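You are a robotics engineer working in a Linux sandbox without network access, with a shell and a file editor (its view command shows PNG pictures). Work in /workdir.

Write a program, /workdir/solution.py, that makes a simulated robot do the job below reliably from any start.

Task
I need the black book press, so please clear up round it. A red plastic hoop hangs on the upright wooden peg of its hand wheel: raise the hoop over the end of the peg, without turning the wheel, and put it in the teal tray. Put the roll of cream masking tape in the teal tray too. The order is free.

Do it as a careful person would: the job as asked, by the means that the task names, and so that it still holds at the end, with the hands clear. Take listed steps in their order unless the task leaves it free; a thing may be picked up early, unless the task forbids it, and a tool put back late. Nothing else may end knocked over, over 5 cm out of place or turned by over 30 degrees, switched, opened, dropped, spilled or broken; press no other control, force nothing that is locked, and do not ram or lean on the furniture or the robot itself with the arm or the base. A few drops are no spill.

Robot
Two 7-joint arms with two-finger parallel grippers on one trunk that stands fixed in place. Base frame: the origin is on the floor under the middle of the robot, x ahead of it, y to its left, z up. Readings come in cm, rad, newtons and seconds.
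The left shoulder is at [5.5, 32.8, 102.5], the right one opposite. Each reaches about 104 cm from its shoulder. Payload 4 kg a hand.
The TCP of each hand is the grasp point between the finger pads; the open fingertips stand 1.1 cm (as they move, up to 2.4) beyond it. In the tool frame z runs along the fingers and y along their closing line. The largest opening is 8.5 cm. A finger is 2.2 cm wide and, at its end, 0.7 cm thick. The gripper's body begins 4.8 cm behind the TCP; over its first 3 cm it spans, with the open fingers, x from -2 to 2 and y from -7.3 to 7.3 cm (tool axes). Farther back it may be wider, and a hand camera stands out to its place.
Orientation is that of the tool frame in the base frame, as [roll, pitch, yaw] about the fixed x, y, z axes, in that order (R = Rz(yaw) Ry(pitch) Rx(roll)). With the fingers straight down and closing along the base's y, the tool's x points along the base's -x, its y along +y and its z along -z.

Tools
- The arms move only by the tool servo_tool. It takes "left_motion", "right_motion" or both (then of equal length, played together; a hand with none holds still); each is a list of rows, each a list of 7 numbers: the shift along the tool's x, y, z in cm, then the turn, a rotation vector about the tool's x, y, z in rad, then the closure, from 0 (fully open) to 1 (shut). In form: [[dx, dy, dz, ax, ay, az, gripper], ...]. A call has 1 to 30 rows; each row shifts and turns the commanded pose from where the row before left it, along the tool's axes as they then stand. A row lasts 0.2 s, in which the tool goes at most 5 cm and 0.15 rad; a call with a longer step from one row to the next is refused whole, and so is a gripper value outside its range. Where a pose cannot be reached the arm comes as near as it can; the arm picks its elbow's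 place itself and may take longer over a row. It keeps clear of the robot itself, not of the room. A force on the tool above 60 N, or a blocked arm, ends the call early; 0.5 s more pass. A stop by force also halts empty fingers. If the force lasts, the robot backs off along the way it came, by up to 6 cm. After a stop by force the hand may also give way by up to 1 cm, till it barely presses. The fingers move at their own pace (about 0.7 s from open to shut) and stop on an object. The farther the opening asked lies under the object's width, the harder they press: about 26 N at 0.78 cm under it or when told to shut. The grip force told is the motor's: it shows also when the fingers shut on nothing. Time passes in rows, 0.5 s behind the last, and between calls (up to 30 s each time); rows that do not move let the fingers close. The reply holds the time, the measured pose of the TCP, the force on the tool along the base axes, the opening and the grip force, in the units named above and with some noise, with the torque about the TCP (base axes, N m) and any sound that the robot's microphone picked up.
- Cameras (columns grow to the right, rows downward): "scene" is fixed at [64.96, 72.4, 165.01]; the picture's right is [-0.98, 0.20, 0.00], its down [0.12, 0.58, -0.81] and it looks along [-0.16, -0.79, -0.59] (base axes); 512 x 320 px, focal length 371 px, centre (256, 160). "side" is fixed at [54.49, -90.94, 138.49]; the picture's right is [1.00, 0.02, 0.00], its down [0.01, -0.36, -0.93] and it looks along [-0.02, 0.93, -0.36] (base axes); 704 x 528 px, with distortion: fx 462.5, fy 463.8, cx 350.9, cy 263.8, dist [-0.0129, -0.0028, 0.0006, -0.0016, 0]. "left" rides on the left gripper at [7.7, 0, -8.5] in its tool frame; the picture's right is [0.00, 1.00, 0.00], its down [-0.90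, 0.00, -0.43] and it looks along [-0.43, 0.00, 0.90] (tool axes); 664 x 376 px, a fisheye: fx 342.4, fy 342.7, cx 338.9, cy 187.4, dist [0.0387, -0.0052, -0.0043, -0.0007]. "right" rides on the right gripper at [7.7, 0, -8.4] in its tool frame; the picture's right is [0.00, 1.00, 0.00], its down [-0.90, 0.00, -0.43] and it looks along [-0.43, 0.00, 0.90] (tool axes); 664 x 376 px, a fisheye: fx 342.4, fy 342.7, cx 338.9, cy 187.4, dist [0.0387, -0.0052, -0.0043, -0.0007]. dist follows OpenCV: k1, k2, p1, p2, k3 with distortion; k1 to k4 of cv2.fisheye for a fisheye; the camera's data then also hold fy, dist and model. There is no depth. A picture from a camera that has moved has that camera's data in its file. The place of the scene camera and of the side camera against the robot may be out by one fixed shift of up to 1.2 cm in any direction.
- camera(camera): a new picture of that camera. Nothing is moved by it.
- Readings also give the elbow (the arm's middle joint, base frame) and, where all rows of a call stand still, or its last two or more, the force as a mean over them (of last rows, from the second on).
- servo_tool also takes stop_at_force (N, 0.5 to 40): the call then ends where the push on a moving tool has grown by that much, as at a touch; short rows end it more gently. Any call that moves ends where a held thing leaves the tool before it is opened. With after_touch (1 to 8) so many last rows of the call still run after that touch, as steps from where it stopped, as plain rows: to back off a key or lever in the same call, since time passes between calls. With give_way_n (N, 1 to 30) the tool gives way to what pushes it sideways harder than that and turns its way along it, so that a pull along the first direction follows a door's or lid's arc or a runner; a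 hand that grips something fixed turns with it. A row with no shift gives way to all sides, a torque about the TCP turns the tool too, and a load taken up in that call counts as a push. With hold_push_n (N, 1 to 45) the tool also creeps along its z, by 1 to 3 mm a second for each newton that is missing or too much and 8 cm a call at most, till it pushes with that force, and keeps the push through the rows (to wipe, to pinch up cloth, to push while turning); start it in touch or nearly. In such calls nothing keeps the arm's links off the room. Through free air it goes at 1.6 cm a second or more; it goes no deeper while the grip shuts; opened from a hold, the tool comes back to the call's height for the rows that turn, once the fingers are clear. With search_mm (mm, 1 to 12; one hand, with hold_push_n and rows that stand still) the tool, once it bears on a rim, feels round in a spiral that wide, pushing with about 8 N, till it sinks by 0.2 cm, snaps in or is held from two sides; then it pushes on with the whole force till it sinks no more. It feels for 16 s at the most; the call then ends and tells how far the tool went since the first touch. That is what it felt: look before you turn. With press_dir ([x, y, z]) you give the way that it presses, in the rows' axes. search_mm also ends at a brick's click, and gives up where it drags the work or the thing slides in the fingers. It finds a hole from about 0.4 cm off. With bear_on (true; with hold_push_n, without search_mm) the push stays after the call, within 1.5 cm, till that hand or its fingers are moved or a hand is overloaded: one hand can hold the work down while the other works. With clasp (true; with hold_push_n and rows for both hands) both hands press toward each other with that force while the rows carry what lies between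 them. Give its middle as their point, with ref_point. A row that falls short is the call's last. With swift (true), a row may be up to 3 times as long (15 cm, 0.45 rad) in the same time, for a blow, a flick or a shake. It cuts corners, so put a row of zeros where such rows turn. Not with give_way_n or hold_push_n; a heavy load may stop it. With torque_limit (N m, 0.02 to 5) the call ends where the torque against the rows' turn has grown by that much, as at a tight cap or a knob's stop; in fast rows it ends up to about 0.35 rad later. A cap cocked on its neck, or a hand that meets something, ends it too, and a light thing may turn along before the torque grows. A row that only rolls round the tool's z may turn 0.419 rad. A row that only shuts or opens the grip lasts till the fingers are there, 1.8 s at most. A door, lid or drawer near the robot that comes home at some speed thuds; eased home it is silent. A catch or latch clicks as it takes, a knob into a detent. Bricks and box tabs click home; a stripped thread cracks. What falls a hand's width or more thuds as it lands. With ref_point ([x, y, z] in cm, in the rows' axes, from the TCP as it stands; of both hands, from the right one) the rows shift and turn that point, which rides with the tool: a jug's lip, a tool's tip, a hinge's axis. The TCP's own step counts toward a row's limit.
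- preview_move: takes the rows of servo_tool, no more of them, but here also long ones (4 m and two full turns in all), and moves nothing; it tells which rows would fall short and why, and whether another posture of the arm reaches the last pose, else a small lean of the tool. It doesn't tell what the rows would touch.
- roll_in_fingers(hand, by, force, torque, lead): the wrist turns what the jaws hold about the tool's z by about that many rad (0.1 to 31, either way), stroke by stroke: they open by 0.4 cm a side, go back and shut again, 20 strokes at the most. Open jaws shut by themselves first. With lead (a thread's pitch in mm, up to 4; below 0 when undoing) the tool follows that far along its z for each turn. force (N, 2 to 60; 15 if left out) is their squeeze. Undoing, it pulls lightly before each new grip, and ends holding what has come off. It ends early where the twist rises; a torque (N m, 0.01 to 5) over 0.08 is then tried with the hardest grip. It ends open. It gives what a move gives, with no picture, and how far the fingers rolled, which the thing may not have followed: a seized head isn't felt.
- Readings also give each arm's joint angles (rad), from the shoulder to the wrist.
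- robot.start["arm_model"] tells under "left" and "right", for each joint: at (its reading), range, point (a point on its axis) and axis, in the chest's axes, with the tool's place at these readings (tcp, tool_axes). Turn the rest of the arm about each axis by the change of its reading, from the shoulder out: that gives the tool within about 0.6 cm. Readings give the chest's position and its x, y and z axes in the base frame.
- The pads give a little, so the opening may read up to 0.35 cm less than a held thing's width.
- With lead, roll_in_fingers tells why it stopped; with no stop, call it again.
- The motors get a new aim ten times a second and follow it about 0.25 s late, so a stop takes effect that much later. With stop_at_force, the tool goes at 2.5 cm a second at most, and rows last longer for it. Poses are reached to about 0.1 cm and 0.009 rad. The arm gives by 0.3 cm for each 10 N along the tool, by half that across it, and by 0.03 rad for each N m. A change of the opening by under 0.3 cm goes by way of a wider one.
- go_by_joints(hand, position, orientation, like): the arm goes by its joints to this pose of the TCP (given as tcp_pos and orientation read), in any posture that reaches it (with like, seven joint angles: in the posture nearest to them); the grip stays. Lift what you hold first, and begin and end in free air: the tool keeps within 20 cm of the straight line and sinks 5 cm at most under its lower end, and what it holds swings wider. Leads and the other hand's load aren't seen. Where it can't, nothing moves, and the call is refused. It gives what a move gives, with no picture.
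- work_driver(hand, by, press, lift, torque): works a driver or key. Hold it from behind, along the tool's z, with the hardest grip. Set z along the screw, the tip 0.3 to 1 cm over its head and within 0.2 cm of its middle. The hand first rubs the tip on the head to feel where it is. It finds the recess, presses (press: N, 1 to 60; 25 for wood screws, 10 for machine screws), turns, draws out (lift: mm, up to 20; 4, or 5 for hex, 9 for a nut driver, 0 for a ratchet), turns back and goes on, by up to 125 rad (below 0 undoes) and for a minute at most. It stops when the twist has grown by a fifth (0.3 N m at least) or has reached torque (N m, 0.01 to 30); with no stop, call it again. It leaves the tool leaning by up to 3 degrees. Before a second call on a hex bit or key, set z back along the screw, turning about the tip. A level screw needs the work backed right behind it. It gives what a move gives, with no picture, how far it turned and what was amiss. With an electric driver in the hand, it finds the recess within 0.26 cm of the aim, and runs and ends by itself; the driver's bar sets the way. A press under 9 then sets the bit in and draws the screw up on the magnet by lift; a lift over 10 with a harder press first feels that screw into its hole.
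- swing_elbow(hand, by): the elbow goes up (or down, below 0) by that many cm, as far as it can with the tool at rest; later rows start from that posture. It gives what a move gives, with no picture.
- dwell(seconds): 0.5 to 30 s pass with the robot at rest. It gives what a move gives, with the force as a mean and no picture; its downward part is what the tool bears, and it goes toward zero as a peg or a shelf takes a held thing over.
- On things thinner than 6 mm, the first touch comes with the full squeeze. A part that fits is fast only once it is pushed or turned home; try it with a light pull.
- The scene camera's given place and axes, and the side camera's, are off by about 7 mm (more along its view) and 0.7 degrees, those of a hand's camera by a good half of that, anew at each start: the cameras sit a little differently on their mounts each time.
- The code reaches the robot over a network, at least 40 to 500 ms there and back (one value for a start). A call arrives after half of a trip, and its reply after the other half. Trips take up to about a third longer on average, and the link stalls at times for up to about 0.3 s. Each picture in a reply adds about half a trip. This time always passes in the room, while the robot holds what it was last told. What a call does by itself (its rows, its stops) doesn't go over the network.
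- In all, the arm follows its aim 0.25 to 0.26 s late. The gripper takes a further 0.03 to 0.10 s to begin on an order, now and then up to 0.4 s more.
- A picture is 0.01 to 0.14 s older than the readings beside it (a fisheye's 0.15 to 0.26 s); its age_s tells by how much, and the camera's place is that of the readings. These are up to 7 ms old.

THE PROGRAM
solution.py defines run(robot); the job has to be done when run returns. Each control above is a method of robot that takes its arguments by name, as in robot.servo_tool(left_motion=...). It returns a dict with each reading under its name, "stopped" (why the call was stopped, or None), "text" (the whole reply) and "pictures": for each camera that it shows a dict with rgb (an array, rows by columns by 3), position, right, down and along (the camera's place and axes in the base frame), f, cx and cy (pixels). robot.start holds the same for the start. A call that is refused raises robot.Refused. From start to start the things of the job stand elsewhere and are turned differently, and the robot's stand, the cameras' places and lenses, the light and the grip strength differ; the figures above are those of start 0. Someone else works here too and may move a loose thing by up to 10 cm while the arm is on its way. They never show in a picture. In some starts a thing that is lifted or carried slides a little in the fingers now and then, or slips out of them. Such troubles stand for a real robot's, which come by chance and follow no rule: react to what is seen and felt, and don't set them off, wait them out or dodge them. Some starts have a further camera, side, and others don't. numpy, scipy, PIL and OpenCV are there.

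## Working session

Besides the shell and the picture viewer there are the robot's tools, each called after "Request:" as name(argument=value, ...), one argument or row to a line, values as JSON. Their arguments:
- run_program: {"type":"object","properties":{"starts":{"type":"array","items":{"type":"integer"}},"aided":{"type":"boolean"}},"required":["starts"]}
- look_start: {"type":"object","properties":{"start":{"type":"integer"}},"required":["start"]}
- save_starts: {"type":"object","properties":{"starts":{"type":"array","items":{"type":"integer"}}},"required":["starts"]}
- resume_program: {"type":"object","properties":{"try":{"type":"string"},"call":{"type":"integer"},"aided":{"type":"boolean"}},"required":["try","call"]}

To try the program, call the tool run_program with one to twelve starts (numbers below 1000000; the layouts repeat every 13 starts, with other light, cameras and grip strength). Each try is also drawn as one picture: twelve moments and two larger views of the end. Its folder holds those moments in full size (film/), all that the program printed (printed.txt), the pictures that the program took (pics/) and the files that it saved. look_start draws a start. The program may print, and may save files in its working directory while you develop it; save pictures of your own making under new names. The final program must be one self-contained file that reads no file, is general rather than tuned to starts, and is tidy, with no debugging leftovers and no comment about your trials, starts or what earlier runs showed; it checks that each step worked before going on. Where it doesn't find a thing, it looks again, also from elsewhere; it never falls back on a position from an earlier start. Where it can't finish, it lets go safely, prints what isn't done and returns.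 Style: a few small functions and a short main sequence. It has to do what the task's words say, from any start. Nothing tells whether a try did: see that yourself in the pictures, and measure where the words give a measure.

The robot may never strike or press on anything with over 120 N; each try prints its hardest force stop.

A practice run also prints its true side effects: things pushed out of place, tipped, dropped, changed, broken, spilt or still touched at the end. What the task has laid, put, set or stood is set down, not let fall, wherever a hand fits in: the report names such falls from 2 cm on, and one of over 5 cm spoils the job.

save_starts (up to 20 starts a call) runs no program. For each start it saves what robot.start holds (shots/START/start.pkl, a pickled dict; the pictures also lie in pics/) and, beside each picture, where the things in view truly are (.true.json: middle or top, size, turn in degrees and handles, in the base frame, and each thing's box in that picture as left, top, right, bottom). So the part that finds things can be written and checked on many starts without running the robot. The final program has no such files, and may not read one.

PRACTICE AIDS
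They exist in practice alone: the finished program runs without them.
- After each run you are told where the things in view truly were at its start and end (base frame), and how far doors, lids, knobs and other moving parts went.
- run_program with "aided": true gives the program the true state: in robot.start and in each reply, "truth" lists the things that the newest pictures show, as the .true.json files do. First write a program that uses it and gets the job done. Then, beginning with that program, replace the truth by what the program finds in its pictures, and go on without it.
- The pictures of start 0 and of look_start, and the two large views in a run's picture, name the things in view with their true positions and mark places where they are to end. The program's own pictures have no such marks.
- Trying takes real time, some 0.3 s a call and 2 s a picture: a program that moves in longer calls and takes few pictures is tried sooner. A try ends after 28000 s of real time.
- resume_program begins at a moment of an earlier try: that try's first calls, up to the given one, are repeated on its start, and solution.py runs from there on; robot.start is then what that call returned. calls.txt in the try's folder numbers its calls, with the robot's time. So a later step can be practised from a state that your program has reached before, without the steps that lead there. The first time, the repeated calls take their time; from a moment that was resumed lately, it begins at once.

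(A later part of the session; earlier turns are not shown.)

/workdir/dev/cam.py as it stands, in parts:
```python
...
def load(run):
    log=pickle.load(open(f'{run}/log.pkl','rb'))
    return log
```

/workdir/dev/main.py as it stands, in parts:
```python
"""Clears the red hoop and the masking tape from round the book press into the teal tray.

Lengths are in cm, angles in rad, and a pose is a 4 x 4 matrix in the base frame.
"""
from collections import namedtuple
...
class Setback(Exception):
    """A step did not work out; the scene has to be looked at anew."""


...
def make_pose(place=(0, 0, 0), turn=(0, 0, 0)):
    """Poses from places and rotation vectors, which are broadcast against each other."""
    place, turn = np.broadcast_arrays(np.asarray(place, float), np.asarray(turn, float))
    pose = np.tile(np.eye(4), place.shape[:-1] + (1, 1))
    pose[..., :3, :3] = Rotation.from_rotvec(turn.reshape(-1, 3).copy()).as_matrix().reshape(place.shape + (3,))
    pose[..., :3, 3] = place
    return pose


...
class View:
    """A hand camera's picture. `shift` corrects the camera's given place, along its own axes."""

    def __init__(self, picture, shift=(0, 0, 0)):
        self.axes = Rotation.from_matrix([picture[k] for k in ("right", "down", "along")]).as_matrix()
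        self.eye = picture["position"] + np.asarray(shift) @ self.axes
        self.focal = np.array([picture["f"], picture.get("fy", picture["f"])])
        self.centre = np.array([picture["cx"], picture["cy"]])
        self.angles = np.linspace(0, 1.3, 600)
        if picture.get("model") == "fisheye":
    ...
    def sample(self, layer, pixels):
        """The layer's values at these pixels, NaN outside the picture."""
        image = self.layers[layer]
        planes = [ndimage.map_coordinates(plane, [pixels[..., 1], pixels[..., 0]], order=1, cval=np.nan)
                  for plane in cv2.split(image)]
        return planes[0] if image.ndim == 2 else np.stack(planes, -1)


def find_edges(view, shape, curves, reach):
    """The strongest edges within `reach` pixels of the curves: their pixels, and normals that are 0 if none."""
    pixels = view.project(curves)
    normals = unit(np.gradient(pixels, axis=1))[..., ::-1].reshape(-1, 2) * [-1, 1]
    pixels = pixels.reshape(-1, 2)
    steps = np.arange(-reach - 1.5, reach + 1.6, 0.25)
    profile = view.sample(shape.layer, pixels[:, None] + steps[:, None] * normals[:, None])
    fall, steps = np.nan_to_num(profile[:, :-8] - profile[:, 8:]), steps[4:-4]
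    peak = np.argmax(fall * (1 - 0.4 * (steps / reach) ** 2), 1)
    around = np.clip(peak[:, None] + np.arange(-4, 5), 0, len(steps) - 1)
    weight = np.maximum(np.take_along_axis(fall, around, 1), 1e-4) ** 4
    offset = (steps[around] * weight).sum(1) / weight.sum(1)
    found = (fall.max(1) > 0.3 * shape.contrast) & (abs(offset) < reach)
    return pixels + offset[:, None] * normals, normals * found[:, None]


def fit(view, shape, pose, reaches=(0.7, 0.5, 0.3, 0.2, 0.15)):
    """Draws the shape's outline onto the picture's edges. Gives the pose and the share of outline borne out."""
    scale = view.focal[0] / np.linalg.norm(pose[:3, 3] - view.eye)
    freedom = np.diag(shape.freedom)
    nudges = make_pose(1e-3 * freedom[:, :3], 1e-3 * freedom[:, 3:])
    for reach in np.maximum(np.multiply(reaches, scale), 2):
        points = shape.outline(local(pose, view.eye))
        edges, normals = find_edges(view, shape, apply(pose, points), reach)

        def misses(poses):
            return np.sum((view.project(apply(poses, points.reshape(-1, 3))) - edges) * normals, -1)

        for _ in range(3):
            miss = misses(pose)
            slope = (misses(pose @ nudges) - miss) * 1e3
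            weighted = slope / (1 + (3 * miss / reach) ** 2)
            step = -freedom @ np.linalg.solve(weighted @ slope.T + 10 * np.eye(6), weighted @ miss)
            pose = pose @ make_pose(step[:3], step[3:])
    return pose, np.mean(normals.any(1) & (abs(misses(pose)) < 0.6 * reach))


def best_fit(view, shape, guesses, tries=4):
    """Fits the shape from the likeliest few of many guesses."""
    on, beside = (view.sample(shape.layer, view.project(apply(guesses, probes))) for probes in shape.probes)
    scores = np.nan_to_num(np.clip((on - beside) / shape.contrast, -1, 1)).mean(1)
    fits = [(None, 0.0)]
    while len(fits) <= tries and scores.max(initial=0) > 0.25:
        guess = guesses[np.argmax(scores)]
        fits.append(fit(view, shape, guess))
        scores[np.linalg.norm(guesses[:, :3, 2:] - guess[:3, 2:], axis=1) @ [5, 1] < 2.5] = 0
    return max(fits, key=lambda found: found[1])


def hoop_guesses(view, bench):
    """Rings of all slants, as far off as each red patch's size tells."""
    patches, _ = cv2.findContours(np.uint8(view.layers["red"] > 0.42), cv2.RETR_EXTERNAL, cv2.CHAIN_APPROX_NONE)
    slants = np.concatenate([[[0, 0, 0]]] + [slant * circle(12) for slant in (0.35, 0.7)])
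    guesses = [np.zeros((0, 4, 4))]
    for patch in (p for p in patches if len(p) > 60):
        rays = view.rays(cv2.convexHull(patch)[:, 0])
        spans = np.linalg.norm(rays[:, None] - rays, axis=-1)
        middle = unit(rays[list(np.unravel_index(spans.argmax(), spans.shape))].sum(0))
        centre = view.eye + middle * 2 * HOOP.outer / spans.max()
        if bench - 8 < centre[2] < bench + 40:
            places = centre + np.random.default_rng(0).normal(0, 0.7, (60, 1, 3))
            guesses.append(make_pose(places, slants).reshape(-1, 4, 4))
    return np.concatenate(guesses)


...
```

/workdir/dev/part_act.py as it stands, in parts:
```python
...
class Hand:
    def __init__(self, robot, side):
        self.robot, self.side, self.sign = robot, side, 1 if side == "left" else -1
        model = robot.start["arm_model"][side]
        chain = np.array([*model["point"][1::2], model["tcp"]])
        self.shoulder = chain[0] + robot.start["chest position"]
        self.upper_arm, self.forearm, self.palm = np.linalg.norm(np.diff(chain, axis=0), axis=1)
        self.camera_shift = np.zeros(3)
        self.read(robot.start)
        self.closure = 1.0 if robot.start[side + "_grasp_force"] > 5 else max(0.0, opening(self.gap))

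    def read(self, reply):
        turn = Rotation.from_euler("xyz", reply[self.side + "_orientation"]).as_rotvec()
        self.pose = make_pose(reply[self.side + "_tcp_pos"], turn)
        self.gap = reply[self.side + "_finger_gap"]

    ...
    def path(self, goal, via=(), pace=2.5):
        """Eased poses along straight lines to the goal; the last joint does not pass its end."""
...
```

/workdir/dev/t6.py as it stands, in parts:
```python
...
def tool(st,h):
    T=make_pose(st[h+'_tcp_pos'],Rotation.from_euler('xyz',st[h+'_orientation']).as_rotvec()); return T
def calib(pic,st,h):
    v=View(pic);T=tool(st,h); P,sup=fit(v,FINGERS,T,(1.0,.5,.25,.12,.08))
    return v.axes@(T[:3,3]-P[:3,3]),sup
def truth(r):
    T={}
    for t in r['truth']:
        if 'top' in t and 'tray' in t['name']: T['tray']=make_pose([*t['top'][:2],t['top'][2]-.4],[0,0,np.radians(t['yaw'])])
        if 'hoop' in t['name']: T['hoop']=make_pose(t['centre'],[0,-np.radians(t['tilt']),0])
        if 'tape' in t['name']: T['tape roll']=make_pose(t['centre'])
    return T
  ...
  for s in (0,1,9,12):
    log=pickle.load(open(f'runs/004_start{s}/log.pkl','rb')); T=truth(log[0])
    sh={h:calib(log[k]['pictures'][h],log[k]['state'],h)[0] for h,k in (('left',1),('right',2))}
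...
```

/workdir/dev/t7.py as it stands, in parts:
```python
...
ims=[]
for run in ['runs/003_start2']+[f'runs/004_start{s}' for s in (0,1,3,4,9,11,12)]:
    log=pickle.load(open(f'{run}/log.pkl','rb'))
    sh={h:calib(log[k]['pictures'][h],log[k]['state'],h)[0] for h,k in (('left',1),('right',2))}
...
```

View /workdir/dev/m1.png

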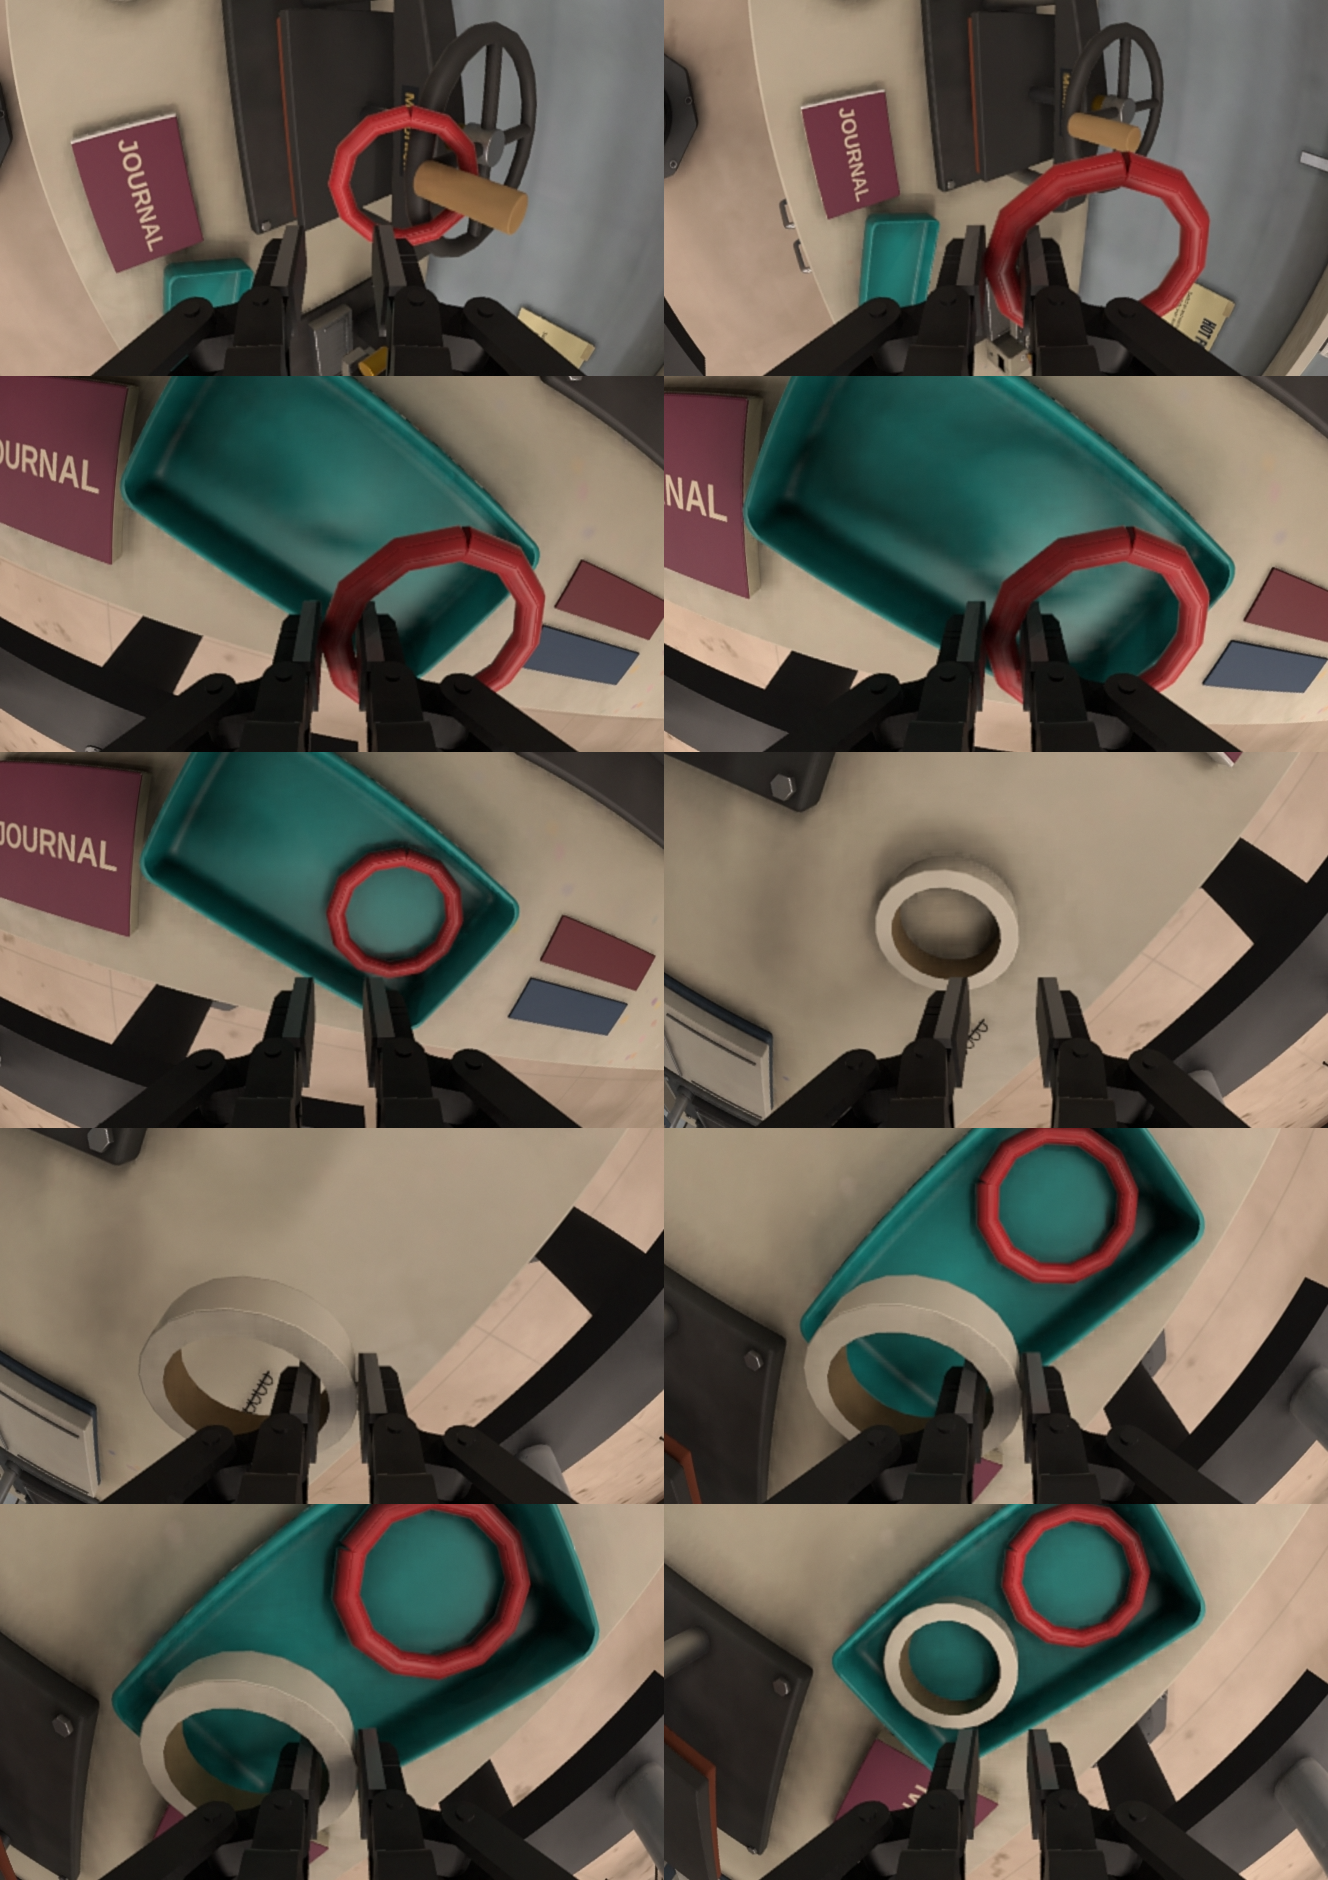

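```bash
cd /workdir && cp -r dev dev_v1_backup && rm -f dev_v1_backup/*.png && cat > dev/part_see.py <<'E'
"""Clears the red hoop and the masking tape from round the book press into the teal tray.

Lengths are in cm, angles in rad, and a pose is a 4 x 4 matrix in the base frame.
"""
from collections import Counter, namedtuple
from dataclasses import dataclass, replace
from typing import Callable

import cv2
import numpy as np
from scipy import ndimage
from scipy.spatial.transform import Rotation

UP = np.array([0.0, 0.0, 1.0])
TRAY_HALF, TRAY_INSIDE = np.array([10.0, 5.5]), np.array([9.4, 4.9])
TRAY_HEIGHT, TRAY_FLOOR = 3.5, 0.4
PEG_LIFT = 13.5
FINGERTIP = 2.4  # how far the nearly shut fingertips stand beyond the TCP
AREA = np.array([[44.0, -72.0], [100.0, 72.0]])  # the part of the room that the arms can work in
CELL = 0.4
CELLS = np.stack(np.meshgrid(*(np.arange(*ends, CELL) for ends in AREA.T), indexing="ij"), -1)


class Setback(Exception):
    """A step did not work out; the scene has to be looked at anew."""


# Geometry

def unit(v):
    return v / (np.linalg.norm(v, axis=-1, keepdims=True) + 1e-12)


def make_pose(place=(0, 0, 0), turn=(0, 0, 0)):
    """Poses from places and rotation vectors, which are broadcast against each other."""
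    place, turn = np.broadcast_arrays(np.asarray(place, float), np.asarray(turn, float))
    pose = np.tile(np.eye(4), place.shape[:-1] + (1, 1))
    pose[..., :3, :3] = Rotation.from_rotvec(turn.reshape(-1, 3).copy()).as_matrix().reshape(place.shape + (3,))
    pose[..., :3, 3] = place
    return pose


def apply(pose, points):
    return np.asarray(points, float) @ np.swapaxes(pose[..., :3, :3], -1, -2) + pose[..., None, :3, 3]


def local(pose, points):
    return (points - pose[:3, 3]) @ pose[:3, :3]


def apart(pose, other):
    return np.linalg.norm(pose[..., :3, 3] - other[..., :3, 3], axis=-1)


def raised(pose, height):
    return make_pose(height * UP) @ pose


def backed(pose, distance):
    return pose @ make_pose(-distance * UP)


def facing(pose, point):
    """The pose, turned about its own z so that its x points at the point."""
    x, y, _ = local(pose, point)
    return pose @ make_pose(turn=np.arctan2(y, x) * UP)


def at_height(xy, z):
    return np.concatenate([xy, np.full(np.shape(xy)[:-1] + (1,), z)], -1)


def circle(count):
    angles = np.linspace(0, 2 * np.pi, count, endpoint=False)
    return at_height(np.c_[np.cos(angles), np.sin(angles)], 0)


# Shapes. An outline is a set of curves with the thing on their left, as seen from `eye`.
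# Guesses are the many poses from which a search for the thing starts.

def hoop_outline(eye):
    spokes = circle(72)
    core = 3.72 * spokes
    side = 0.56 * unit(np.cross(core - eye, np.cross(UP, spokes)))
    return np.array([core + side, (core - side)[::-1]])


def tape_outline(eye):
    return np.array([4.1 * circle(72), 3.06 * circle(72)[::-1]]) + UP


def held_tape_outline(eye):
    outer, inner = tape_outline(eye)
    wall_in_view = np.sum(circle(72) * (eye - outer), 1) > 0
    return np.array([outer - 2 * UP * wall_in_view[:, None], inner])


def tray_rim(count, grown=0.0):
    edge = np.clip(circle(count)[:, :2] * [14, 9.5], -TRAY_HALF, TRAY_HALF)
    core = np.clip(edge, 1.25 - TRAY_HALF, TRAY_HALF - 1.25)
    return at_height(core + (1.25 + grown) * unit(edge - core), 0)


def tray_outline(eye):
    rim, foot = tray_rim(120), tray_rim(120, -0.2)
    wall_in_view = np.sum((rim - foot) * (eye - rim), 1) > 0
    return np.where(wall_in_view[:, None], foot, rim + TRAY_HEIGHT * UP)[None]


def finger_outline(eye):
    edges = [([1.1, 4.95, 0.5], [1.1, 4.95, 1.0]), ([1.1, 4.85, 1.1], [1.1, 4.35, 1.1]),
             ([0.8, 4.25, 1.1], [-0.8, 4.25, 1.1]), ([-1.1, 4.25, 0.6], [-1.1, 4.25, -1.9])]
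    lines = np.array([np.linspace(a, b, 10) for a, b in edges])
    return np.concatenate([lines, lines[:, ::-1] * [1, -1, 1]])


def ring_probes(radius, reach, z):
    return np.array([[radius, radius], [radius - reach, radius + reach]]).repeat(16, 1)[..., None] * np.tile(circle(16), (2, 1)) + z * UP


def hoop_guesses(view, bench_height):
    """Rings of all slants, as far off as each red patch's size tells."""
    patches, _ = cv2.findContours(np.uint8(view.layers["red"] > 0.42), cv2.RETR_EXTERNAL, cv2.CHAIN_APPROX_NONE)
    slants = np.concatenate([[[0, 0, 0]]] + [slant * circle(12) for slant in (0.35, 0.7)])
    guesses = [np.zeros((0, 4, 4))]
    for patch in (p for p in patches if len(p) > 60):
        rays = view.rays(cv2.convexHull(patch)[:, 0])
        spans = np.linalg.norm(rays[:, None] - rays, axis=-1)
        middle = unit(rays[list(np.unravel_index(spans.argmax(), spans.shape))].sum(0))
        centre = view.eye + middle * 2 * HOOP.outer / spans.max()
        if bench_height - 8 < centre[2] < bench_height + 40:
            places = centre + np.random.default_rng(0).normal(0, 0.7, (60, 1, 3))
            guesses.append(make_pose(places, slants).reshape(-1, 4, 4))
    return np.concatenate(guesses)


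def tape_guesses(view, bench_height):
    places = np.concatenate([at_height(CELLS.reshape(-1, 2), bench_height + z) for z in (1.2, 3.2)])
    hole, face = (view.sample("light", view.project(places + [0, y, 1])) for y in (2.4, 3.6))
    return make_pose(places[face - hole > 0.02])


def tray_guesses(view, bench_height):
    places = at_height(CELLS[::2, ::2].reshape(-1, 2), bench_height)
    teal = np.any([view.sample("teal", view.project(places + 2 * UP + 3 * way)) > 0.15 for way in circle(4)], 0)
    return make_pose(places[teal][:, None], np.outer(np.arange(0, np.pi, 0.15), UP)).reshape(-1, 4, 4)


@dataclass(eq=False)
class Shape:
    name: str
    layer: str  # the layer of a picture in which it stands out, and by how much
    contrast: float
    outline: Callable
    guesses: Callable = None
    probes: np.ndarray = None  # points on it, and points just beside it
    freedom: tuple = (1, 1, 1, 0.3, 0.3, 0)  # of its shifts and turns in a fit
    radius: float = 0.0  # of a ring: to the middle of its wall
    outer: float = 0.0
    half_height: float = 0.0


HOOP = Shape("hoop", "red", 0.3, hoop_outline, hoop_guesses, ring_probes(3.72, 1.2, 0), radius=3.72, outer=4.4, half_height=0.6)
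TAPE = Shape("tape roll", "light", 0.1, tape_outline, tape_guesses, ring_probes(3.6, 1.15, 1), radius=3.6, outer=4.2, half_height=1)
HELD = {HOOP: HOOP, TAPE: replace(TAPE, outline=held_tape_outline, freedom=(1, 1, 1, 0.3, 0, 0))}
TRAY = Shape("tray", "teal", 0.2, tray_outline, tray_guesses, np.array([tray_rim(24, -1.3), tray_rim(24, 1.5)]) + 2.5 * UP,
             freedom=(1, 1, 1, 0, 0, 0.3))
FINGERS = Shape("fingers", "dark", 0.25, finger_outline, freedom=(1, 1, 1, 0, 0, 0))


# Seeing

class View:
    """A hand camera's picture. `shift` corrects the camera's given place, along its own axes."""

    def __init__(self, picture, shift=(0, 0, 0)):
        self.axes = Rotation.from_matrix([picture[k] for k in ("right", "down", "along")]).as_matrix()
        self.eye = picture["position"] + np.asarray(shift) @ self.axes
        self.focal = np.array([picture["f"], picture.get("fy", picture["f"])])
        self.centre = np.array([picture["cx"], picture["cy"]])
        self.angles = np.linspace(0, 1.3, 600)
        if picture.get("model") == "fisheye":
            self.radii = self.angles * np.polyval([*picture["dist"][::-1], 1], self.angles ** 2)
        else:
            k1, k2 = picture.get("dist", (0, 0))[:2]
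            self.radii = np.tan(self.angles) * np.polyval([k2, k1, 1], np.tan(np.minimum(self.angles, 0.9)) ** 2)
        rgb = cv2.GaussianBlur(picture["rgb"].astype(np.float32), (0, 0), 0.7)
        rgb /= np.percentile(rgb[..., 1], 75) + 1
        r, g, b = cv2.split(rgb)
        light = (r + g + b) / 3
        self.layers = {"rgb": rgb, "light": light, "dark": -light, "red": r - g - abs(g - b), "teal": (g + b) / 2 - r}

    def project(self, points):
        q = (points - self.eye) @ self.axes.T
        radius = np.interp(np.arctan2(np.hypot(q[..., 0], q[..., 1]), q[..., 2]), self.angles, self.radii)
        return self.centre + self.focal * unit(q[..., :2]) * radius[..., None]

    def rays(self, pixels):
        q = (pixels - self.centre) / self.focal
        angle = np.interp(np.linalg.norm(q, axis=-1), self.radii, self.angles)[..., None]
        return np.concatenate([unit(q) * np.sin(angle), np.cos(angle)], -1) @ self.axes

    def sample(self, layer, pixels):
        """The layer's values at these pixels, NaN outside the picture."""
        image = self.layers[layer]
        planes = [ndimage.map_coordinates(plane, [pixels[..., 1], pixels[..., 0]], order=1, cval=np.nan)
                  for plane in cv2.split(image)]
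        return planes[0] if image.ndim == 2 else np.stack(planes, -1)


def find_edges(view, shape, curves, reach):
    """The strongest edges within `reach` pixels of the curves: their pixels, and normals that are 0 if none."""
    pixels = view.project(curves)
    normals = unit(np.gradient(pixels, axis=1))[..., ::-1].reshape(-1, 2) * [-1, 1]
    pixels = pixels.reshape(-1, 2)
    steps = np.arange(-reach - 1.5, reach + 1.6, 0.25)
    profile = view.sample(shape.layer, pixels[:, None] + steps[:, None] * normals[:, None])
    fall, steps = np.nan_to_num(profile[:, :-8] - profile[:, 8:]), steps[4:-4]
    peak = np.argmax(fall * (1 - 0.4 * (steps / reach) ** 2), 1)
    around = np.clip(peak[:, None] + np.arange(-4, 5), 0, len(steps) - 1)
    weight = np.maximum(np.take_along_axis(fall, around, 1), 1e-4) ** 4
    offset = (steps[around] * weight).sum(1) / weight.sum(1)
    found = (fall.max(1) > 0.3 * shape.contrast) & (abs(offset) < reach)
    return pixels + offset[:, None] * normals, normals * found[:, None]


def fit(view, shape, pose, reaches=(0.7, 0.5, 0.3, 0.2, 0.15)):
    """Draws the shape's outline onto the picture's edges. Gives the pose and the share of outline borne out."""
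    scale = view.focal[0] / np.linalg.norm(pose[:3, 3] - view.eye)
    freedom = np.diag(shape.freedom)
    nudges = make_pose(1e-3 * freedom[:, :3], 1e-3 * freedom[:, 3:])
    for reach in np.maximum(np.multiply(reaches, scale), 2):
        points = shape.outline(local(pose, view.eye))
        edges, normals = find_edges(view, shape, apply(pose, points), reach)

        def misses(poses):
            return np.sum((view.project(apply(poses, points.reshape(-1, 3))) - edges) * normals, -1)

        for _ in range(3):
            miss = misses(pose)
            slope = (misses(pose @ nudges) - miss) * 1e3
            weighted = slope / (1 + (3 * miss / reach) ** 2)
            step = -freedom @ np.linalg.solve(weighted @ slope.T + 10 * np.eye(6), weighted @ miss)
            pose = pose @ make_pose(step[:3], step[3:])
    return pose, np.mean(normals.any(1) & (abs(misses(pose)) < 0.6 * reach))


def best_fit(view, shape, guesses, tries=4):
    """Fits the shape from the likeliest few of many guesses."""
    on, beside = (view.sample(shape.layer, view.project(apply(guesses, probes))) for probes in shape.probes)
    scores = np.nan_to_num(np.clip((on - beside) / shape.contrast, -1, 1)).mean(1)
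    fits = [(None, 0.0)]
    while len(fits) <= tries and scores.max(initial=0) > 0.2:
        guess = guesses[np.argmax(scores)]
        fits.append(fit(view, shape, guess))
        scores[np.linalg.norm(guesses[:, :3, 2:] - guess[:3, 2:], axis=1) @ [5, 1] < 2.5] = 0
    return max(fits, key=lambda found: found[1])


def locate(view, shape, bench_height):
    """The shape's pose and support. A ring is taken to lie level if that explains the picture about as well."""
    pose, support = best_fit(view, shape, shape.guesses(view, bench_height))
    if pose is not None and shape is not TRAY:
        level, level_support = fit(view, replace(shape, freedom=(1, 1, 1, 0, 0, 0)), make_pose(pose[:3, 3]))
        if level_support > support - 0.04:
            return level, level_support
    return pose, support
E
cat > dev/t9.py <<'E'
import sys,time; sys.path.insert(0,'dev')
from t6 import *
L=pickle.load(open('runs/005_start0/log.pkl','rb'))
sh={h:calib(L[k]['pictures'][h],L[k]['state'],h)[0] for h,k in (('left',2),('right',5))}
print(sh)
def tr(st,n):
    for t in st['truth']:
        if n in t['name']: return np.array(t['centre']),t['tilt']
for i,l in enumerate(L):
    for h,p in l['pictures'].items():
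        if i<35: continue
        v=View(p,sh[h]); out=[]
        for S in (HOOP,TAPE):
            P,s=locate(v,S,85.7); t=tr(l['state'],S.name[:4])
            out.append(f"{S.name[:4]} {s:.2f} "+(f"{P[:3,3]-t[0]} {np.degrees(np.arccos(min(1,P[2,2]))):.0f}/{t[1]}" if P is not None and t else ''))
        print(i+1,h,*[o.ljust(45) for o in out])
# held tape
T0=tool(L[50]['state'],'right'); c,_=tr(L[47]['state'],'tape')
ring=facing(make_pose(c),apply(T0,[1.4*UP])[0]); grip=np.linalg.inv(ring)@T0
for i in (52,54,56,58):
    l=L[i]; v=View(l['pictures']['right'],sh['right']); T=tool(l['state'],'right')
    for S in (TAPE,HELD[TAPE]):
        rnd=np.random.default_rng(0); pinch=make_pose([3.6,0,0])
        slides=make_pose(rnd.normal(0,[.15,.5,.5],(3000,3)),rnd.normal(0,S.freedom[3:],(3000,3))*.7)
        nom=T@np.linalg.inv(grip)
        P,s=best_fit(v,S,nom@pinch@slides@np.linalg.inv(pinch))
        P2,s2=fit(v,S,nom)
        t=tr(l['state'],'tape')
        print(i+1,f"{s:.2f}",P[:3,3]-t[0],P[:3,2],'| from nominal',f"{s2:.2f}",P2[:3,3]-t[0],P2[:3,2],'| nominal',nom[:3,3]-t[0],nom[:3,2],t[1])
E
python3 dev/t9.py
```

```text
{'left': array([-0.15,  0.11, -0.7 ]), 'right': array([-0.05, -0.02,  0.01])}
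36 right hoop 1.00 [-0.06 -0.14 -0.18] 0/0             tape 0.20 [-14.1  -53.74  -0.21] 0/0         
39 left hoop 0.92 [ 0.92 -0.97 -1.11] 0/0             tape 1.00 [ 0.51  0.24 -0.07] 0/0            
41 right hoop 0.92 [ 0.04 -0.29 -0.59] 0/0             tape 1.00 [-0.08  0.06 -0.72] 0/0            
43 left hoop 0.92 [ 0.59 -1.09 -1.51] 0/0             tape 1.00 [ 0.39  0.29 -0.33] 0/0            
45 right hoop 1.00 [-0.1  -0.24 -0.55] 0/0             tape 1.00 [-0.3   0.09 -0.77] 0/0            
48 right hoop 0.00                                     tape 0.97 [ 0.03  0.1  -0.21] 0/0            
53 right hoop 0.00                                     tape 0.30 [-0.74  1.22 -3.62] 8/0            
55 right hoop 0.94 [ 0.05  0.03 -0.36] 0/0             tape 0.68 [-2.91 -8.22 -7.89] 22/9           
57 right hoop 0.92 [ 0.04  0.04 -0.32] 0/0             tape 0.67 [-2.89 -8.75 -7.72] 0/4            
59 right hoop 0.90 [-0.02  0.07 -0.32] 0/0             tape 0.64 [-2.78 -8.8  -4.83] 0/1            
65 right hoop 0.96 [ 0.07  0.11 -0.32] 0/0             tape 1.00 [ 0.09  0.15 -0.16] 0/0            
53 0.34 [-0.02  0.13  0.49] [0.25 0.06 0.97] | from nominal 0.40 [-0.07  0.12 -0.01] [ 0.1  -0.07  0.99] | nominal [ 0.21 -0.05 -0.08] [0. 0. 1.] 0
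53 0.28 [-0.05  0.23 -0.75] [-0.25  0.47  0.85] | from nominal 0.32 [-0.    0.25 -0.2 ] [ 0.08 -0.13  0.99] | nominal [ 0.21 -0.05 -0.08] [0. 0. 1.] 0
55 0.69 [ 0.11 -0.02 -0.24] [-0.04  0.13  0.99] | from nominal 0.64 [ 0.06  0.01 -0.16] [-0.01  0.11  0.99] | nominal [ 0.2  -0.08  0.03] [-0.08  0.19  0.98] 9
55 0.70 [ 0.11  0.04 -0.29] [-0.04  0.13  0.99] | from nominal 0.70 [ 0.11  0.04 -0.29] [-0.04  0.13  0.99] | nominal [ 0.2  -0.08  0.03] [-0.08  0.19  0.98] 9
57 0.69 [ 0.07  0.   -0.2 ] [-0.05  0.02  1.  ] | from nominal 0.66 [ 0.05  0.02 -0.2 ] [-0.04  0.01  1.  ] | nominal [ 0.17 -0.07  0.06] [-0.09  0.08  0.99] 4
57 0.70 [ 0.07  0.05 -0.24] [-0.05  0.02  1.  ] | from nominal 0.70 [ 0.07  0.05 -0.24] [-0.05  0.02  1.  ] | nominal [ 0.17 -0.07  0.06] [-0.09  0.08  0.99] 4
59 0.69 [ 0.02  0.01 -0.24] [-0.  0.  1.] | from nominal 0.64 [-0.06 -0.03 -0.05] [ 0.06 -0.02  1.  ] | nominal [ 0.18 -0.08  0.01] [-0.04  0.06  1.  ] 1
59 0.69 [ 0.02  0.07 -0.28] [ 0. -0.  1.] | from nominal 0.69 [ 0.02  0.06 -0.28] [ 0. -0.  1.] | nominal [ 0.18 -0.08  0.01] [-0.04  0.06  1.  ] 1
```

```bash
cd /workdir && python3 - <<'E'
s=open('dev/part_see.py').read()
s=s.replace('''        light = (r + g + b) / 3
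        self.layers = {"rgb": rgb, "light": light, "dark": -light, "red": r - g - abs(g - b), "teal": (g + b) / 2 - r}''','''        self.layers = {"rgb": rgb, "cream": np.minimum(r, g), "dark": -(r + g + b) / 3,
                       "red": r - g - abs(g - b), "teal": (g + b) / 2 - r}''')
s=s.replace('"light"','"cream"')
open('dev/part_see.py','w').write(s)
E
python3 dev/t9.py; python3 dev/t6.py | cut -c1-140 | awk 'NR%2==0' | head -40
```

```text
{'left': array([-0.15,  0.11, -0.7 ]), 'right': array([-0.05, -0.02,  0.01])}
36 right hoop 1.00 [-0.06 -0.14 -0.18] 0/0             tape 0.40 [ -0.52 -46.34   1.04] 16/0        
39 left hoop 0.92 [ 0.92 -0.97 -1.11] 0/0             tape 1.00 [ 0.51  0.24 -0.07] 0/0            
41 right hoop 0.92 [ 0.04 -0.29 -0.59] 0/0             tape 1.00 [-0.08  0.06 -0.72] 0/0            
43 left hoop 0.92 [ 0.59 -1.09 -1.51] 0/0             tape 1.00 [ 0.39  0.29 -0.33] 0/0            
45 right hoop 1.00 [-0.1  -0.24 -0.55] 0/0             tape 1.00 [-0.3   0.09 -0.77] 0/0            
48 right hoop 0.00                                     tape 0.97 [ 0.03  0.1  -0.21] 0/0            
53 right hoop 0.00                                     tape 0.29 [-0.74  1.23 -3.63] 8/0            
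55 right hoop 0.94 [ 0.05  0.03 -0.36] 0/0             tape 0.60 [-2.76 -8.08 -7.33] 11/9           
57 right hoop 0.92 [ 0.04  0.04 -0.32] 0/0             tape 0.62 [-2.93 -8.46 -7.34] 12/4           
59 right hoop 0.90 [-0.02  0.07 -0.32] 0/0             tape 0.51 [-2.83 -8.6  -4.86] 0/1            
65 right hoop 0.96 [ 0.07  0.11 -0.32] 0/0             tape 0.99 [ 0.1   0.14 -0.14] 0/0            
53 0.36 [-0.01  0.21  0.45] [0.26 0.05 0.96] | from nominal 0.40 [-0.07  0.11 -0.  ] [ 0.1  -0.07  0.99] | nominal [ 0.21 -0.05 -0.08] [0. 0. 1.] 0
53 0.35 [ 0.03  0.14 -0.07] [ 0.24 -0.43  0.87] | from nominal 0.33 [-0.    0.25 -0.2 ] [ 0.08 -0.13  0.99] | nominal [ 0.21 -0.05 -0.08] [0. 0. 1.] 0
55 0.70 [ 0.11 -0.02 -0.23] [-0.04  0.14  0.99] | from nominal 0.61 [ 0.02  0.02 -0.06] [0.02 0.1  0.99] | nominal [ 0.2  -0.08  0.03] [-0.08  0.19  0.98] 9
55 0.70 [ 0.11  0.03 -0.27] [-0.04  0.13  0.99] | from nominal 0.70 [ 0.11  0.03 -0.27] [-0.04  0.13  0.99] | nominal [ 0.2  -0.08  0.03] [-0.08  0.19  0.98] 9
57 0.69 [ 0.07  0.   -0.2 ] [-0.05  0.02  1.  ] | from nominal 0.65 [ 0.04  0.03 -0.2 ] [-0.03  0.01  1.  ] | nominal [ 0.17 -0.07  0.06] [-0.09  0.08  0.99] 4
57 0.69 [ 0.08  0.04 -0.23] [-0.05  0.02  1.  ] | from nominal 0.69 [ 0.08  0.04 -0.23] [-0.05  0.02  1.  ] | nominal [ 0.17 -0.07  0.06] [-0.09  0.08  0.99] 4
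59 0.69 [ 0.03  0.   -0.24] [-0.    0.01  1.  ] | from nominal 0.62 [-0.05 -0.04 -0.05] [ 0.06 -0.01  1.  ] | nominal [ 0.18 -0.08  0.01] [-0.04  0.06  1.  ] 1
59 0.69 [ 0.02  0.06 -0.27] [-0.  0.  1.] | from nominal 0.69 [ 0.02  0.06 -0.27] [-0.  0.  1.] | nominal [ 0.18 -0.08  0.01] [-0.04  0.06  1.  ] 1
0 1 hoop 0.23 [ 10.5   20.9  -17.96] 0.1s    tape 0.99 [-0.29  0.21 -0.89] 0.3s       tray 0.97 [-0.18 -0.07 -0.42] 0.4s      
0 3 hoop 0.88 [ 0.13  0.11 -0.43] 0.1s       tape 0.99 [-0.11  0.05 -0.68] 0.6s       tray 0.76 [-0.08 -0.1  -0.33] 0.4s      
0 5 hoop 0.90 [ 0.16 -0.01 -0.26] 0.1s       tape 0.47 [-0.16 -0.17 -0.14] 0.5s       tray 0.67 [ 0.1  -1.13 -1.11] 0.4s      
1 1 hoop 0.00  0.0s                          tape 1.00 [-0.07  0.18 -0.68] 0.2s       tray 0.97 [-0.01 -0.12 -0.3 ] 0.3s      
1 3 hoop 0.89 [ 0.34 -0.06 -0.19] 0.1s       tape 1.00 [ 0.21 -0.07 -0.6 ] 0.5s       tray 0.97 [ 0.24 -0.25 -0.27] 0.4s      
1 5 hoop 0.90 [ 0.44  0.26 -0.36] 0.1s       tape 0.58 [ 0.19  0.04 -0.55] 0.5s       tray 0.86 [ 0.31 -0.19 -0.34] 0.5s      
9 1 hoop 0.00  0.0s                          tape 1.00 [ 0.51  0.02 -0.34] 0.2s       tray 0.42 [ 0.46 -0.16  0.12] 0.2s      
9 3 hoop 0.90 [ 0.46 -0.25 -0.19] 0.1s       tape 0.99 [ 0.63  0.04 -0.2 ] 0.4s       tray 0.79 [ 0.79 -0.29 -0.44] 0.4s      
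9 5 hoop 0.86 [ 0.23 -0.02  0.14] 0.1s       tape 1.00 [ 0.45  0.04 -0.02] 0.4s       tray 0.78 [ 0.68 -0.38 -0.36] 0.5s      
12 1 hoop 0.00  0.0s                          tape 0.42 [  8.68 -22.81   0.09] 0.2s    tray 0.97 [ 0.17 -0.07 -0.43] 0.3s      
12 3 hoop 0.88 [ 0.36 -0.22 -0.38] 0.1s       tape 0.48 [  23.28 -107.45    0.36] 0.4s tray 0.97 [ 0.32 -0.1  -0.37] 0.3s      
12 5 hoop 0.84 [ 0.28 -0.03 -0.02] 0.1s       tape 1.00 [ 0.47  0.19 -0.59] 0.4s       tray 0.62 [ 0.33 -0.15 -0.21] 0.3s      
```

```bash
cd /workdir && python3 - <<'E'
s=open('dev/part_see.py').read()
s=s.replace('''    hole, face = (view.sample("cream", view.project(places + [0, y, 1])) for y in (2.4, 3.6))
    return make_pose(places[face - hole > 0.02])''','''    hole, face = (np.nan_to_num(view.sample("cream", view.project(places[:, None] + UP + radius * circle(4)))).mean(1)
                  for radius in (2.4, 3.6))
    return make_pose(places[(face > 0.55) & (face - hole > 0.03)])''')
s=s.replace('''    return np.array([[radius, radius], [radius - reach, radius + reach]]).repeat(16, 1)[..., None] * np.tile(circle(16), (2, 1)) + z * UP
''','''    on, inside, outside = (r * circle(16) + z * UP for r in (radius, radius - reach, radius + reach))
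    return np.array([np.r_[on, on], np.r_[inside, outside]])
''')
s=s.replace("3.72","3.68").replace("[4.1 * circle(72), 3.06 * circle(72)[::-1]]","[4.06 * circle(72), 3.03 * circle(72)[::-1]]")
open('dev/part_see.py','w').write(s)
E
python3 dev/t9.py | head -12; python3 dev/t6.py | cut -c1-140 
```

```text
{'left': array([-0.15,  0.11, -0.7 ]), 'right': array([-0.05, -0.02,  0.01])}
36 right hoop 1.00 [ 0.01 -0.08  0.03] 0/0             tape 0.20 [-13.8  -53.57   0.08] 0/0         
39 left hoop 0.92 [ 0.83 -0.36 -0.61] 0/0             tape 1.00 [0.42 0.31 0.36] 0/0               
41 right hoop 0.92 [-0.03 -0.17 -0.1 ] 0/0             tape 1.00 [-0.16 -0.3  -0.29] 0/0            
43 left hoop 0.92 [ 0.57 -0.49 -1.02] 0/0             tape 1.00 [0.35 0.36 0.1 ] 0/0               
45 right hoop 1.00 [-0.12 -0.12 -0.09] 0/0             tape 1.00 [-0.33 -0.27 -0.34] 0/0            
48 right hoop 0.00                                     tape 0.97 [ 0.06 -0.01 -0.06] 0/0            
53 right hoop 0.00                                     tape 0.29 [-0.72  1.12 -3.52] 8/0            
55 right hoop 0.94 [ 0.09  0.03 -0.17] 0/0             tape 0.38 [ 1.89  5.59 -6.73] 26/9           
57 right hoop 0.92 [ 0.09  0.04 -0.13] 0/0             tape 0.29 [-7.44  3.53 -7.94] 0/4            
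59 right hoop 0.90 [ 0.04  0.06 -0.17] 0/0             tape 0.49 [ 0.09  0.06 -2.28] 0/1            
65 right hoop 0.96 [ 0.12  0.1  -0.1 ] 0/0             tape 0.99 [0.11 0.05 0.04] 0/0               
0 0 hoop 0.00  0.0s                          tape 1.00 [0.36 0.39 0.14] 0.7s          tray 0.34 [-10.91  75.62   1.3 ] 0.5s   
0 1 hoop 0.23 [ 10.47  20.89 -18.02] 0.1s    tape 0.99 [-0.36 -0.21 -0.48] 0.4s       tray 0.97 [-0.18 -0.07 -0.42] 0.4s      
0 2 hoop 0.88 [0.25 0.32 0.14] 0.1s          tape 0.99 [0.44 0.37 0.39] 0.5s          tray 0.67 [ 1.02 -1.09 -1.38] 0.3s      
0 3 hoop 0.88 [-0.04 -0.07 -0.23] 0.1s       tape 0.99 [-0.19 -0.31 -0.25] 0.6s       tray 0.76 [-0.08 -0.1  -0.33] 0.4s      
0 4 hoop 0.00  0.0s                          tape 0.76 [0.55 0.55 0.1 ] 0.5s          tray 0.34 [-3.21 79.04  0.17] 0.3s      
0 5 hoop 0.90 [-0.03  0.   -0.05] 0.2s       tape 0.47 [-0.22 -0.32  0.23] 0.8s       tray 0.67 [ 0.1  -1.13 -1.11] 0.6s      
1 0 hoop 0.00  0.0s                          tape 0.97 [0.17 0.25 0.03] 0.6s          tray 0.66 [ 0.52 -1.11 -1.4 ] 0.6s      
1 1 hoop 0.00  0.0s                          tape 1.00 [-0.14 -0.26 -0.27] 0.6s       tray 0.97 [-0.01 -0.12 -0.3 ] 0.3s      
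1 2 hoop 0.41 [ 4.38 -5.23 -3.97] 0.1s       tape 0.99 [0.28 0.32 0.24] 0.5s          tray 0.97 [ 0.67 -0.67 -1.25] 0.5s      
1 3 hoop 0.89 [ 0.1  -0.1   0.02] 0.1s       tape 1.00 [ 0.14 -0.45 -0.17] 0.6s       tray 0.97 [ 0.24 -0.25 -0.27] 0.4s      
1 4 hoop 0.00  0.0s                          tape 0.47 [35.69 39.94  1.65] 0.5s       tray 0.34 [ 1.18  0.25 -1.47] 0.3s      
1 5 hoop 0.90 [0.12 0.2  0.08] 0.1s          tape 0.58 [ 0.12 -0.15 -0.12] 0.5s       tray 0.86 [ 0.31 -0.19 -0.34] 0.4s      
9 0 hoop 0.00  0.0s                          tape 1.00 [0.   0.05 0.29] 0.4s          tray 0.36 [-13.59  80.82  -0.68] 0.3s   
9 1 hoop 0.00  0.0s                          tape 1.00 [ 0.38 -0.33  0.06] 0.4s       tray 0.42 [ 0.46 -0.16  0.12] 0.2s      
9 2 hoop 0.88 [-0.19  0.15  0.29] 0.1s       tape 0.98 [0.18 0.07 0.38] 0.5s          tray 0.59 [ 0.48 -1.13 -0.71] 0.4s      
9 3 hoop 0.90 [ 0.21 -0.39  0.02] 0.1s       tape 0.99 [ 0.49 -0.25  0.22] 0.5s       tray 0.79 [ 0.79 -0.29 -0.44] 0.4s      
9 4 hoop 0.00  0.0s                          tape 1.00 [0.01 0.24 0.31] 0.5s          tray 0.41 [-13.49  80.7   -1.1 ] 0.2s   
9 5 hoop 0.86 [-0.01  0.05  0.34] 0.1s       tape 1.00 [ 0.32 -0.06  0.41] 0.5s       tray 0.78 [ 0.68 -0.38 -0.36] 0.5s      
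12 0 hoop 0.00  0.0s                          tape 0.99 [-0.01 -0.13  0.19] 0.5s       tray 0.70 [ 0.03 -0.71 -1.16] 0.4s      
12 1 hoop 0.00  0.0s                          tape 0.18 [ -4.45 -89.26  -0.06] 0.4s    tray 0.97 [ 0.17 -0.07 -0.43] 0.3s      
12 2 hoop 0.89 [-0.06  0.24 -0.16] 0.1s       tape 1.00 [ 0.06 -0.1   0.38] 0.5s       tray 0.75 [ 0.13 -0.03 -0.7 ] 0.4s      
12 3 hoop 0.87 [ 0.14 -0.35 -0.2 ] 0.1s       tape 0.44 [  22.32 -106.62    1.35] 0.5s tray 0.97 [ 0.32 -0.1  -0.37] 0.3s      
12 4 hoop 0.00  0.0s                          tape 1.00 [0.01 0.14 0.29] 0.5s          tray 0.41 [ 0.1  -1.42 -1.61] 0.3s      
12 5 hoop 0.84 [0.04 0.04 0.18] 0.1s          tape 1.00 [ 0.3  -0.33 -0.17] 0.5s       tray 0.62 [ 0.33 -0.15 -0.21] 0.3s      
```

```bash
cd /workdir && cat > dev/t10.py <<'E'
import sys,time; sys.path.insert(0,'dev')
from t6 import *
import part_see
D=[]
for run in ['runs/003_start2']+[f'runs/004_start{s}' for s in (0,1,3,4,9,11,12)]:
    log=pickle.load(open(f'{run}/log.pkl','rb'))
    if 'truth' not in log[0]: continue
    T=truth(log[0])
    if 'tray' not in T: continue
    sh={h:calib(log[k]['pictures'][h],log[k]['state'],h)[0] for h,k in (('left',1),('right',2))}
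    for r in log[1:]:
        for h in r['pictures']:
            v=View(r['pictures'][h],sh[h]); P,s=fit(v,TRAY,T['tray'])
            if s>0.6: D.append((v,T['tray'],h))
print(len(D))
for g1 in (0,-.05,-.1):
  for g2 in (-.2,-.4,-.6,-.8):
    def outline(eye):
        rim, foot = tray_rim(120,g1), tray_rim(120, g2)
        w = np.sum(unit(tray_rim(120)-tray_rim(120,-.2)) * (eye - rim), 1)*3.5 > (g1-g2)*(eye[2]-3.5)
        return np.where(w[:, None], foot, rim + TRAY_HEIGHT * UP)[None]
    S=replace(TRAY,outline=outline); E=[];SS=[]
    for v,T,h in D:
        P,s=fit(v,S,T); E.append(P[:3,3]-T[:3,3]); SS.append(s)
    E=np.array(E); L=np.array([h=='left' for _,_,h in D])
    print(g1,g2,'sup',np.mean(SS).round(3),'left',E[L].mean(0),'right',E[~L].mean(0),'sd',E.std(0))
E
python3 dev/t10.py
```

```text
Traceback (most recent call last):
  File "/workdir/dev/t10.py", line 13, in <module>
    v=View(r['pictures'][h],sh[h]); P,s=fit(v,TRAY,T['tray'])
                            ~~^^^
KeyError: 'scene'
```

```bash
cd /workdir && sed -i "s/for h in r\['pictures'\]:/for h in [k for k in r['pictures'] if k in sh]:/" dev/t10.py && python3 dev/t10.py
```

```text
33
0 -0.2 sup 0.873 left [ 0.36 -0.67 -1.02] right [ 0.31 -0.02 -0.37] sd [0.28 0.39 0.41]
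0 -0.4 sup 0.881 left [ 0.2  -0.16 -0.6 ] right [ 0.25 -0.06 -0.3 ] sd [0.34 0.33 0.55]
0 -0.6 sup 0.878 left [ 0.06  0.31 -0.24] right [ 0.17 -0.01 -0.17] sd [0.29 0.3  0.48]
0 -0.8 sup 0.859 left [-0.06  0.75  0.1 ] right [ 0.1   0.04 -0.07] sd [0.25 0.43 0.42]
-0.05 -0.2 sup 0.875 left [ 0.34 -0.59 -0.89] right [ 0.28 -0.02 -0.2 ] sd [0.27 0.35 0.43]
-0.05 -0.4 sup 0.881 left [ 0.18 -0.05 -0.46] right [ 0.21 -0.05 -0.11] sd [0.33 0.32 0.57]
-0.05 -0.6 sup 0.872 left [ 0.03  0.43 -0.08] right [0.12 0.   0.04] sd [0.29 0.34 0.48]
-0.05 -0.8 sup 0.857 left [-0.09  0.87  0.25] right [0.05 0.05 0.14] sd [0.25 0.48 0.41]
-0.1 -0.2 sup 0.876 left [ 0.32 -0.5  -0.77] right [ 0.25 -0.01 -0.03] sd [0.27 0.31 0.45]
-0.1 -0.4 sup 0.883 left [ 0.15  0.05 -0.33] right [ 0.17 -0.05  0.08] sd [0.33 0.32 0.58]
-0.1 -0.6 sup 0.868 left [0.01 0.55 0.07] right [0.08 0.01 0.24] sd [0.28 0.38 0.49]
-0.1 -0.8 sup 0.852 left [-0.13  0.99  0.41] right [0.   0.05 0.34] sd [0.26 0.54 0.42]
```

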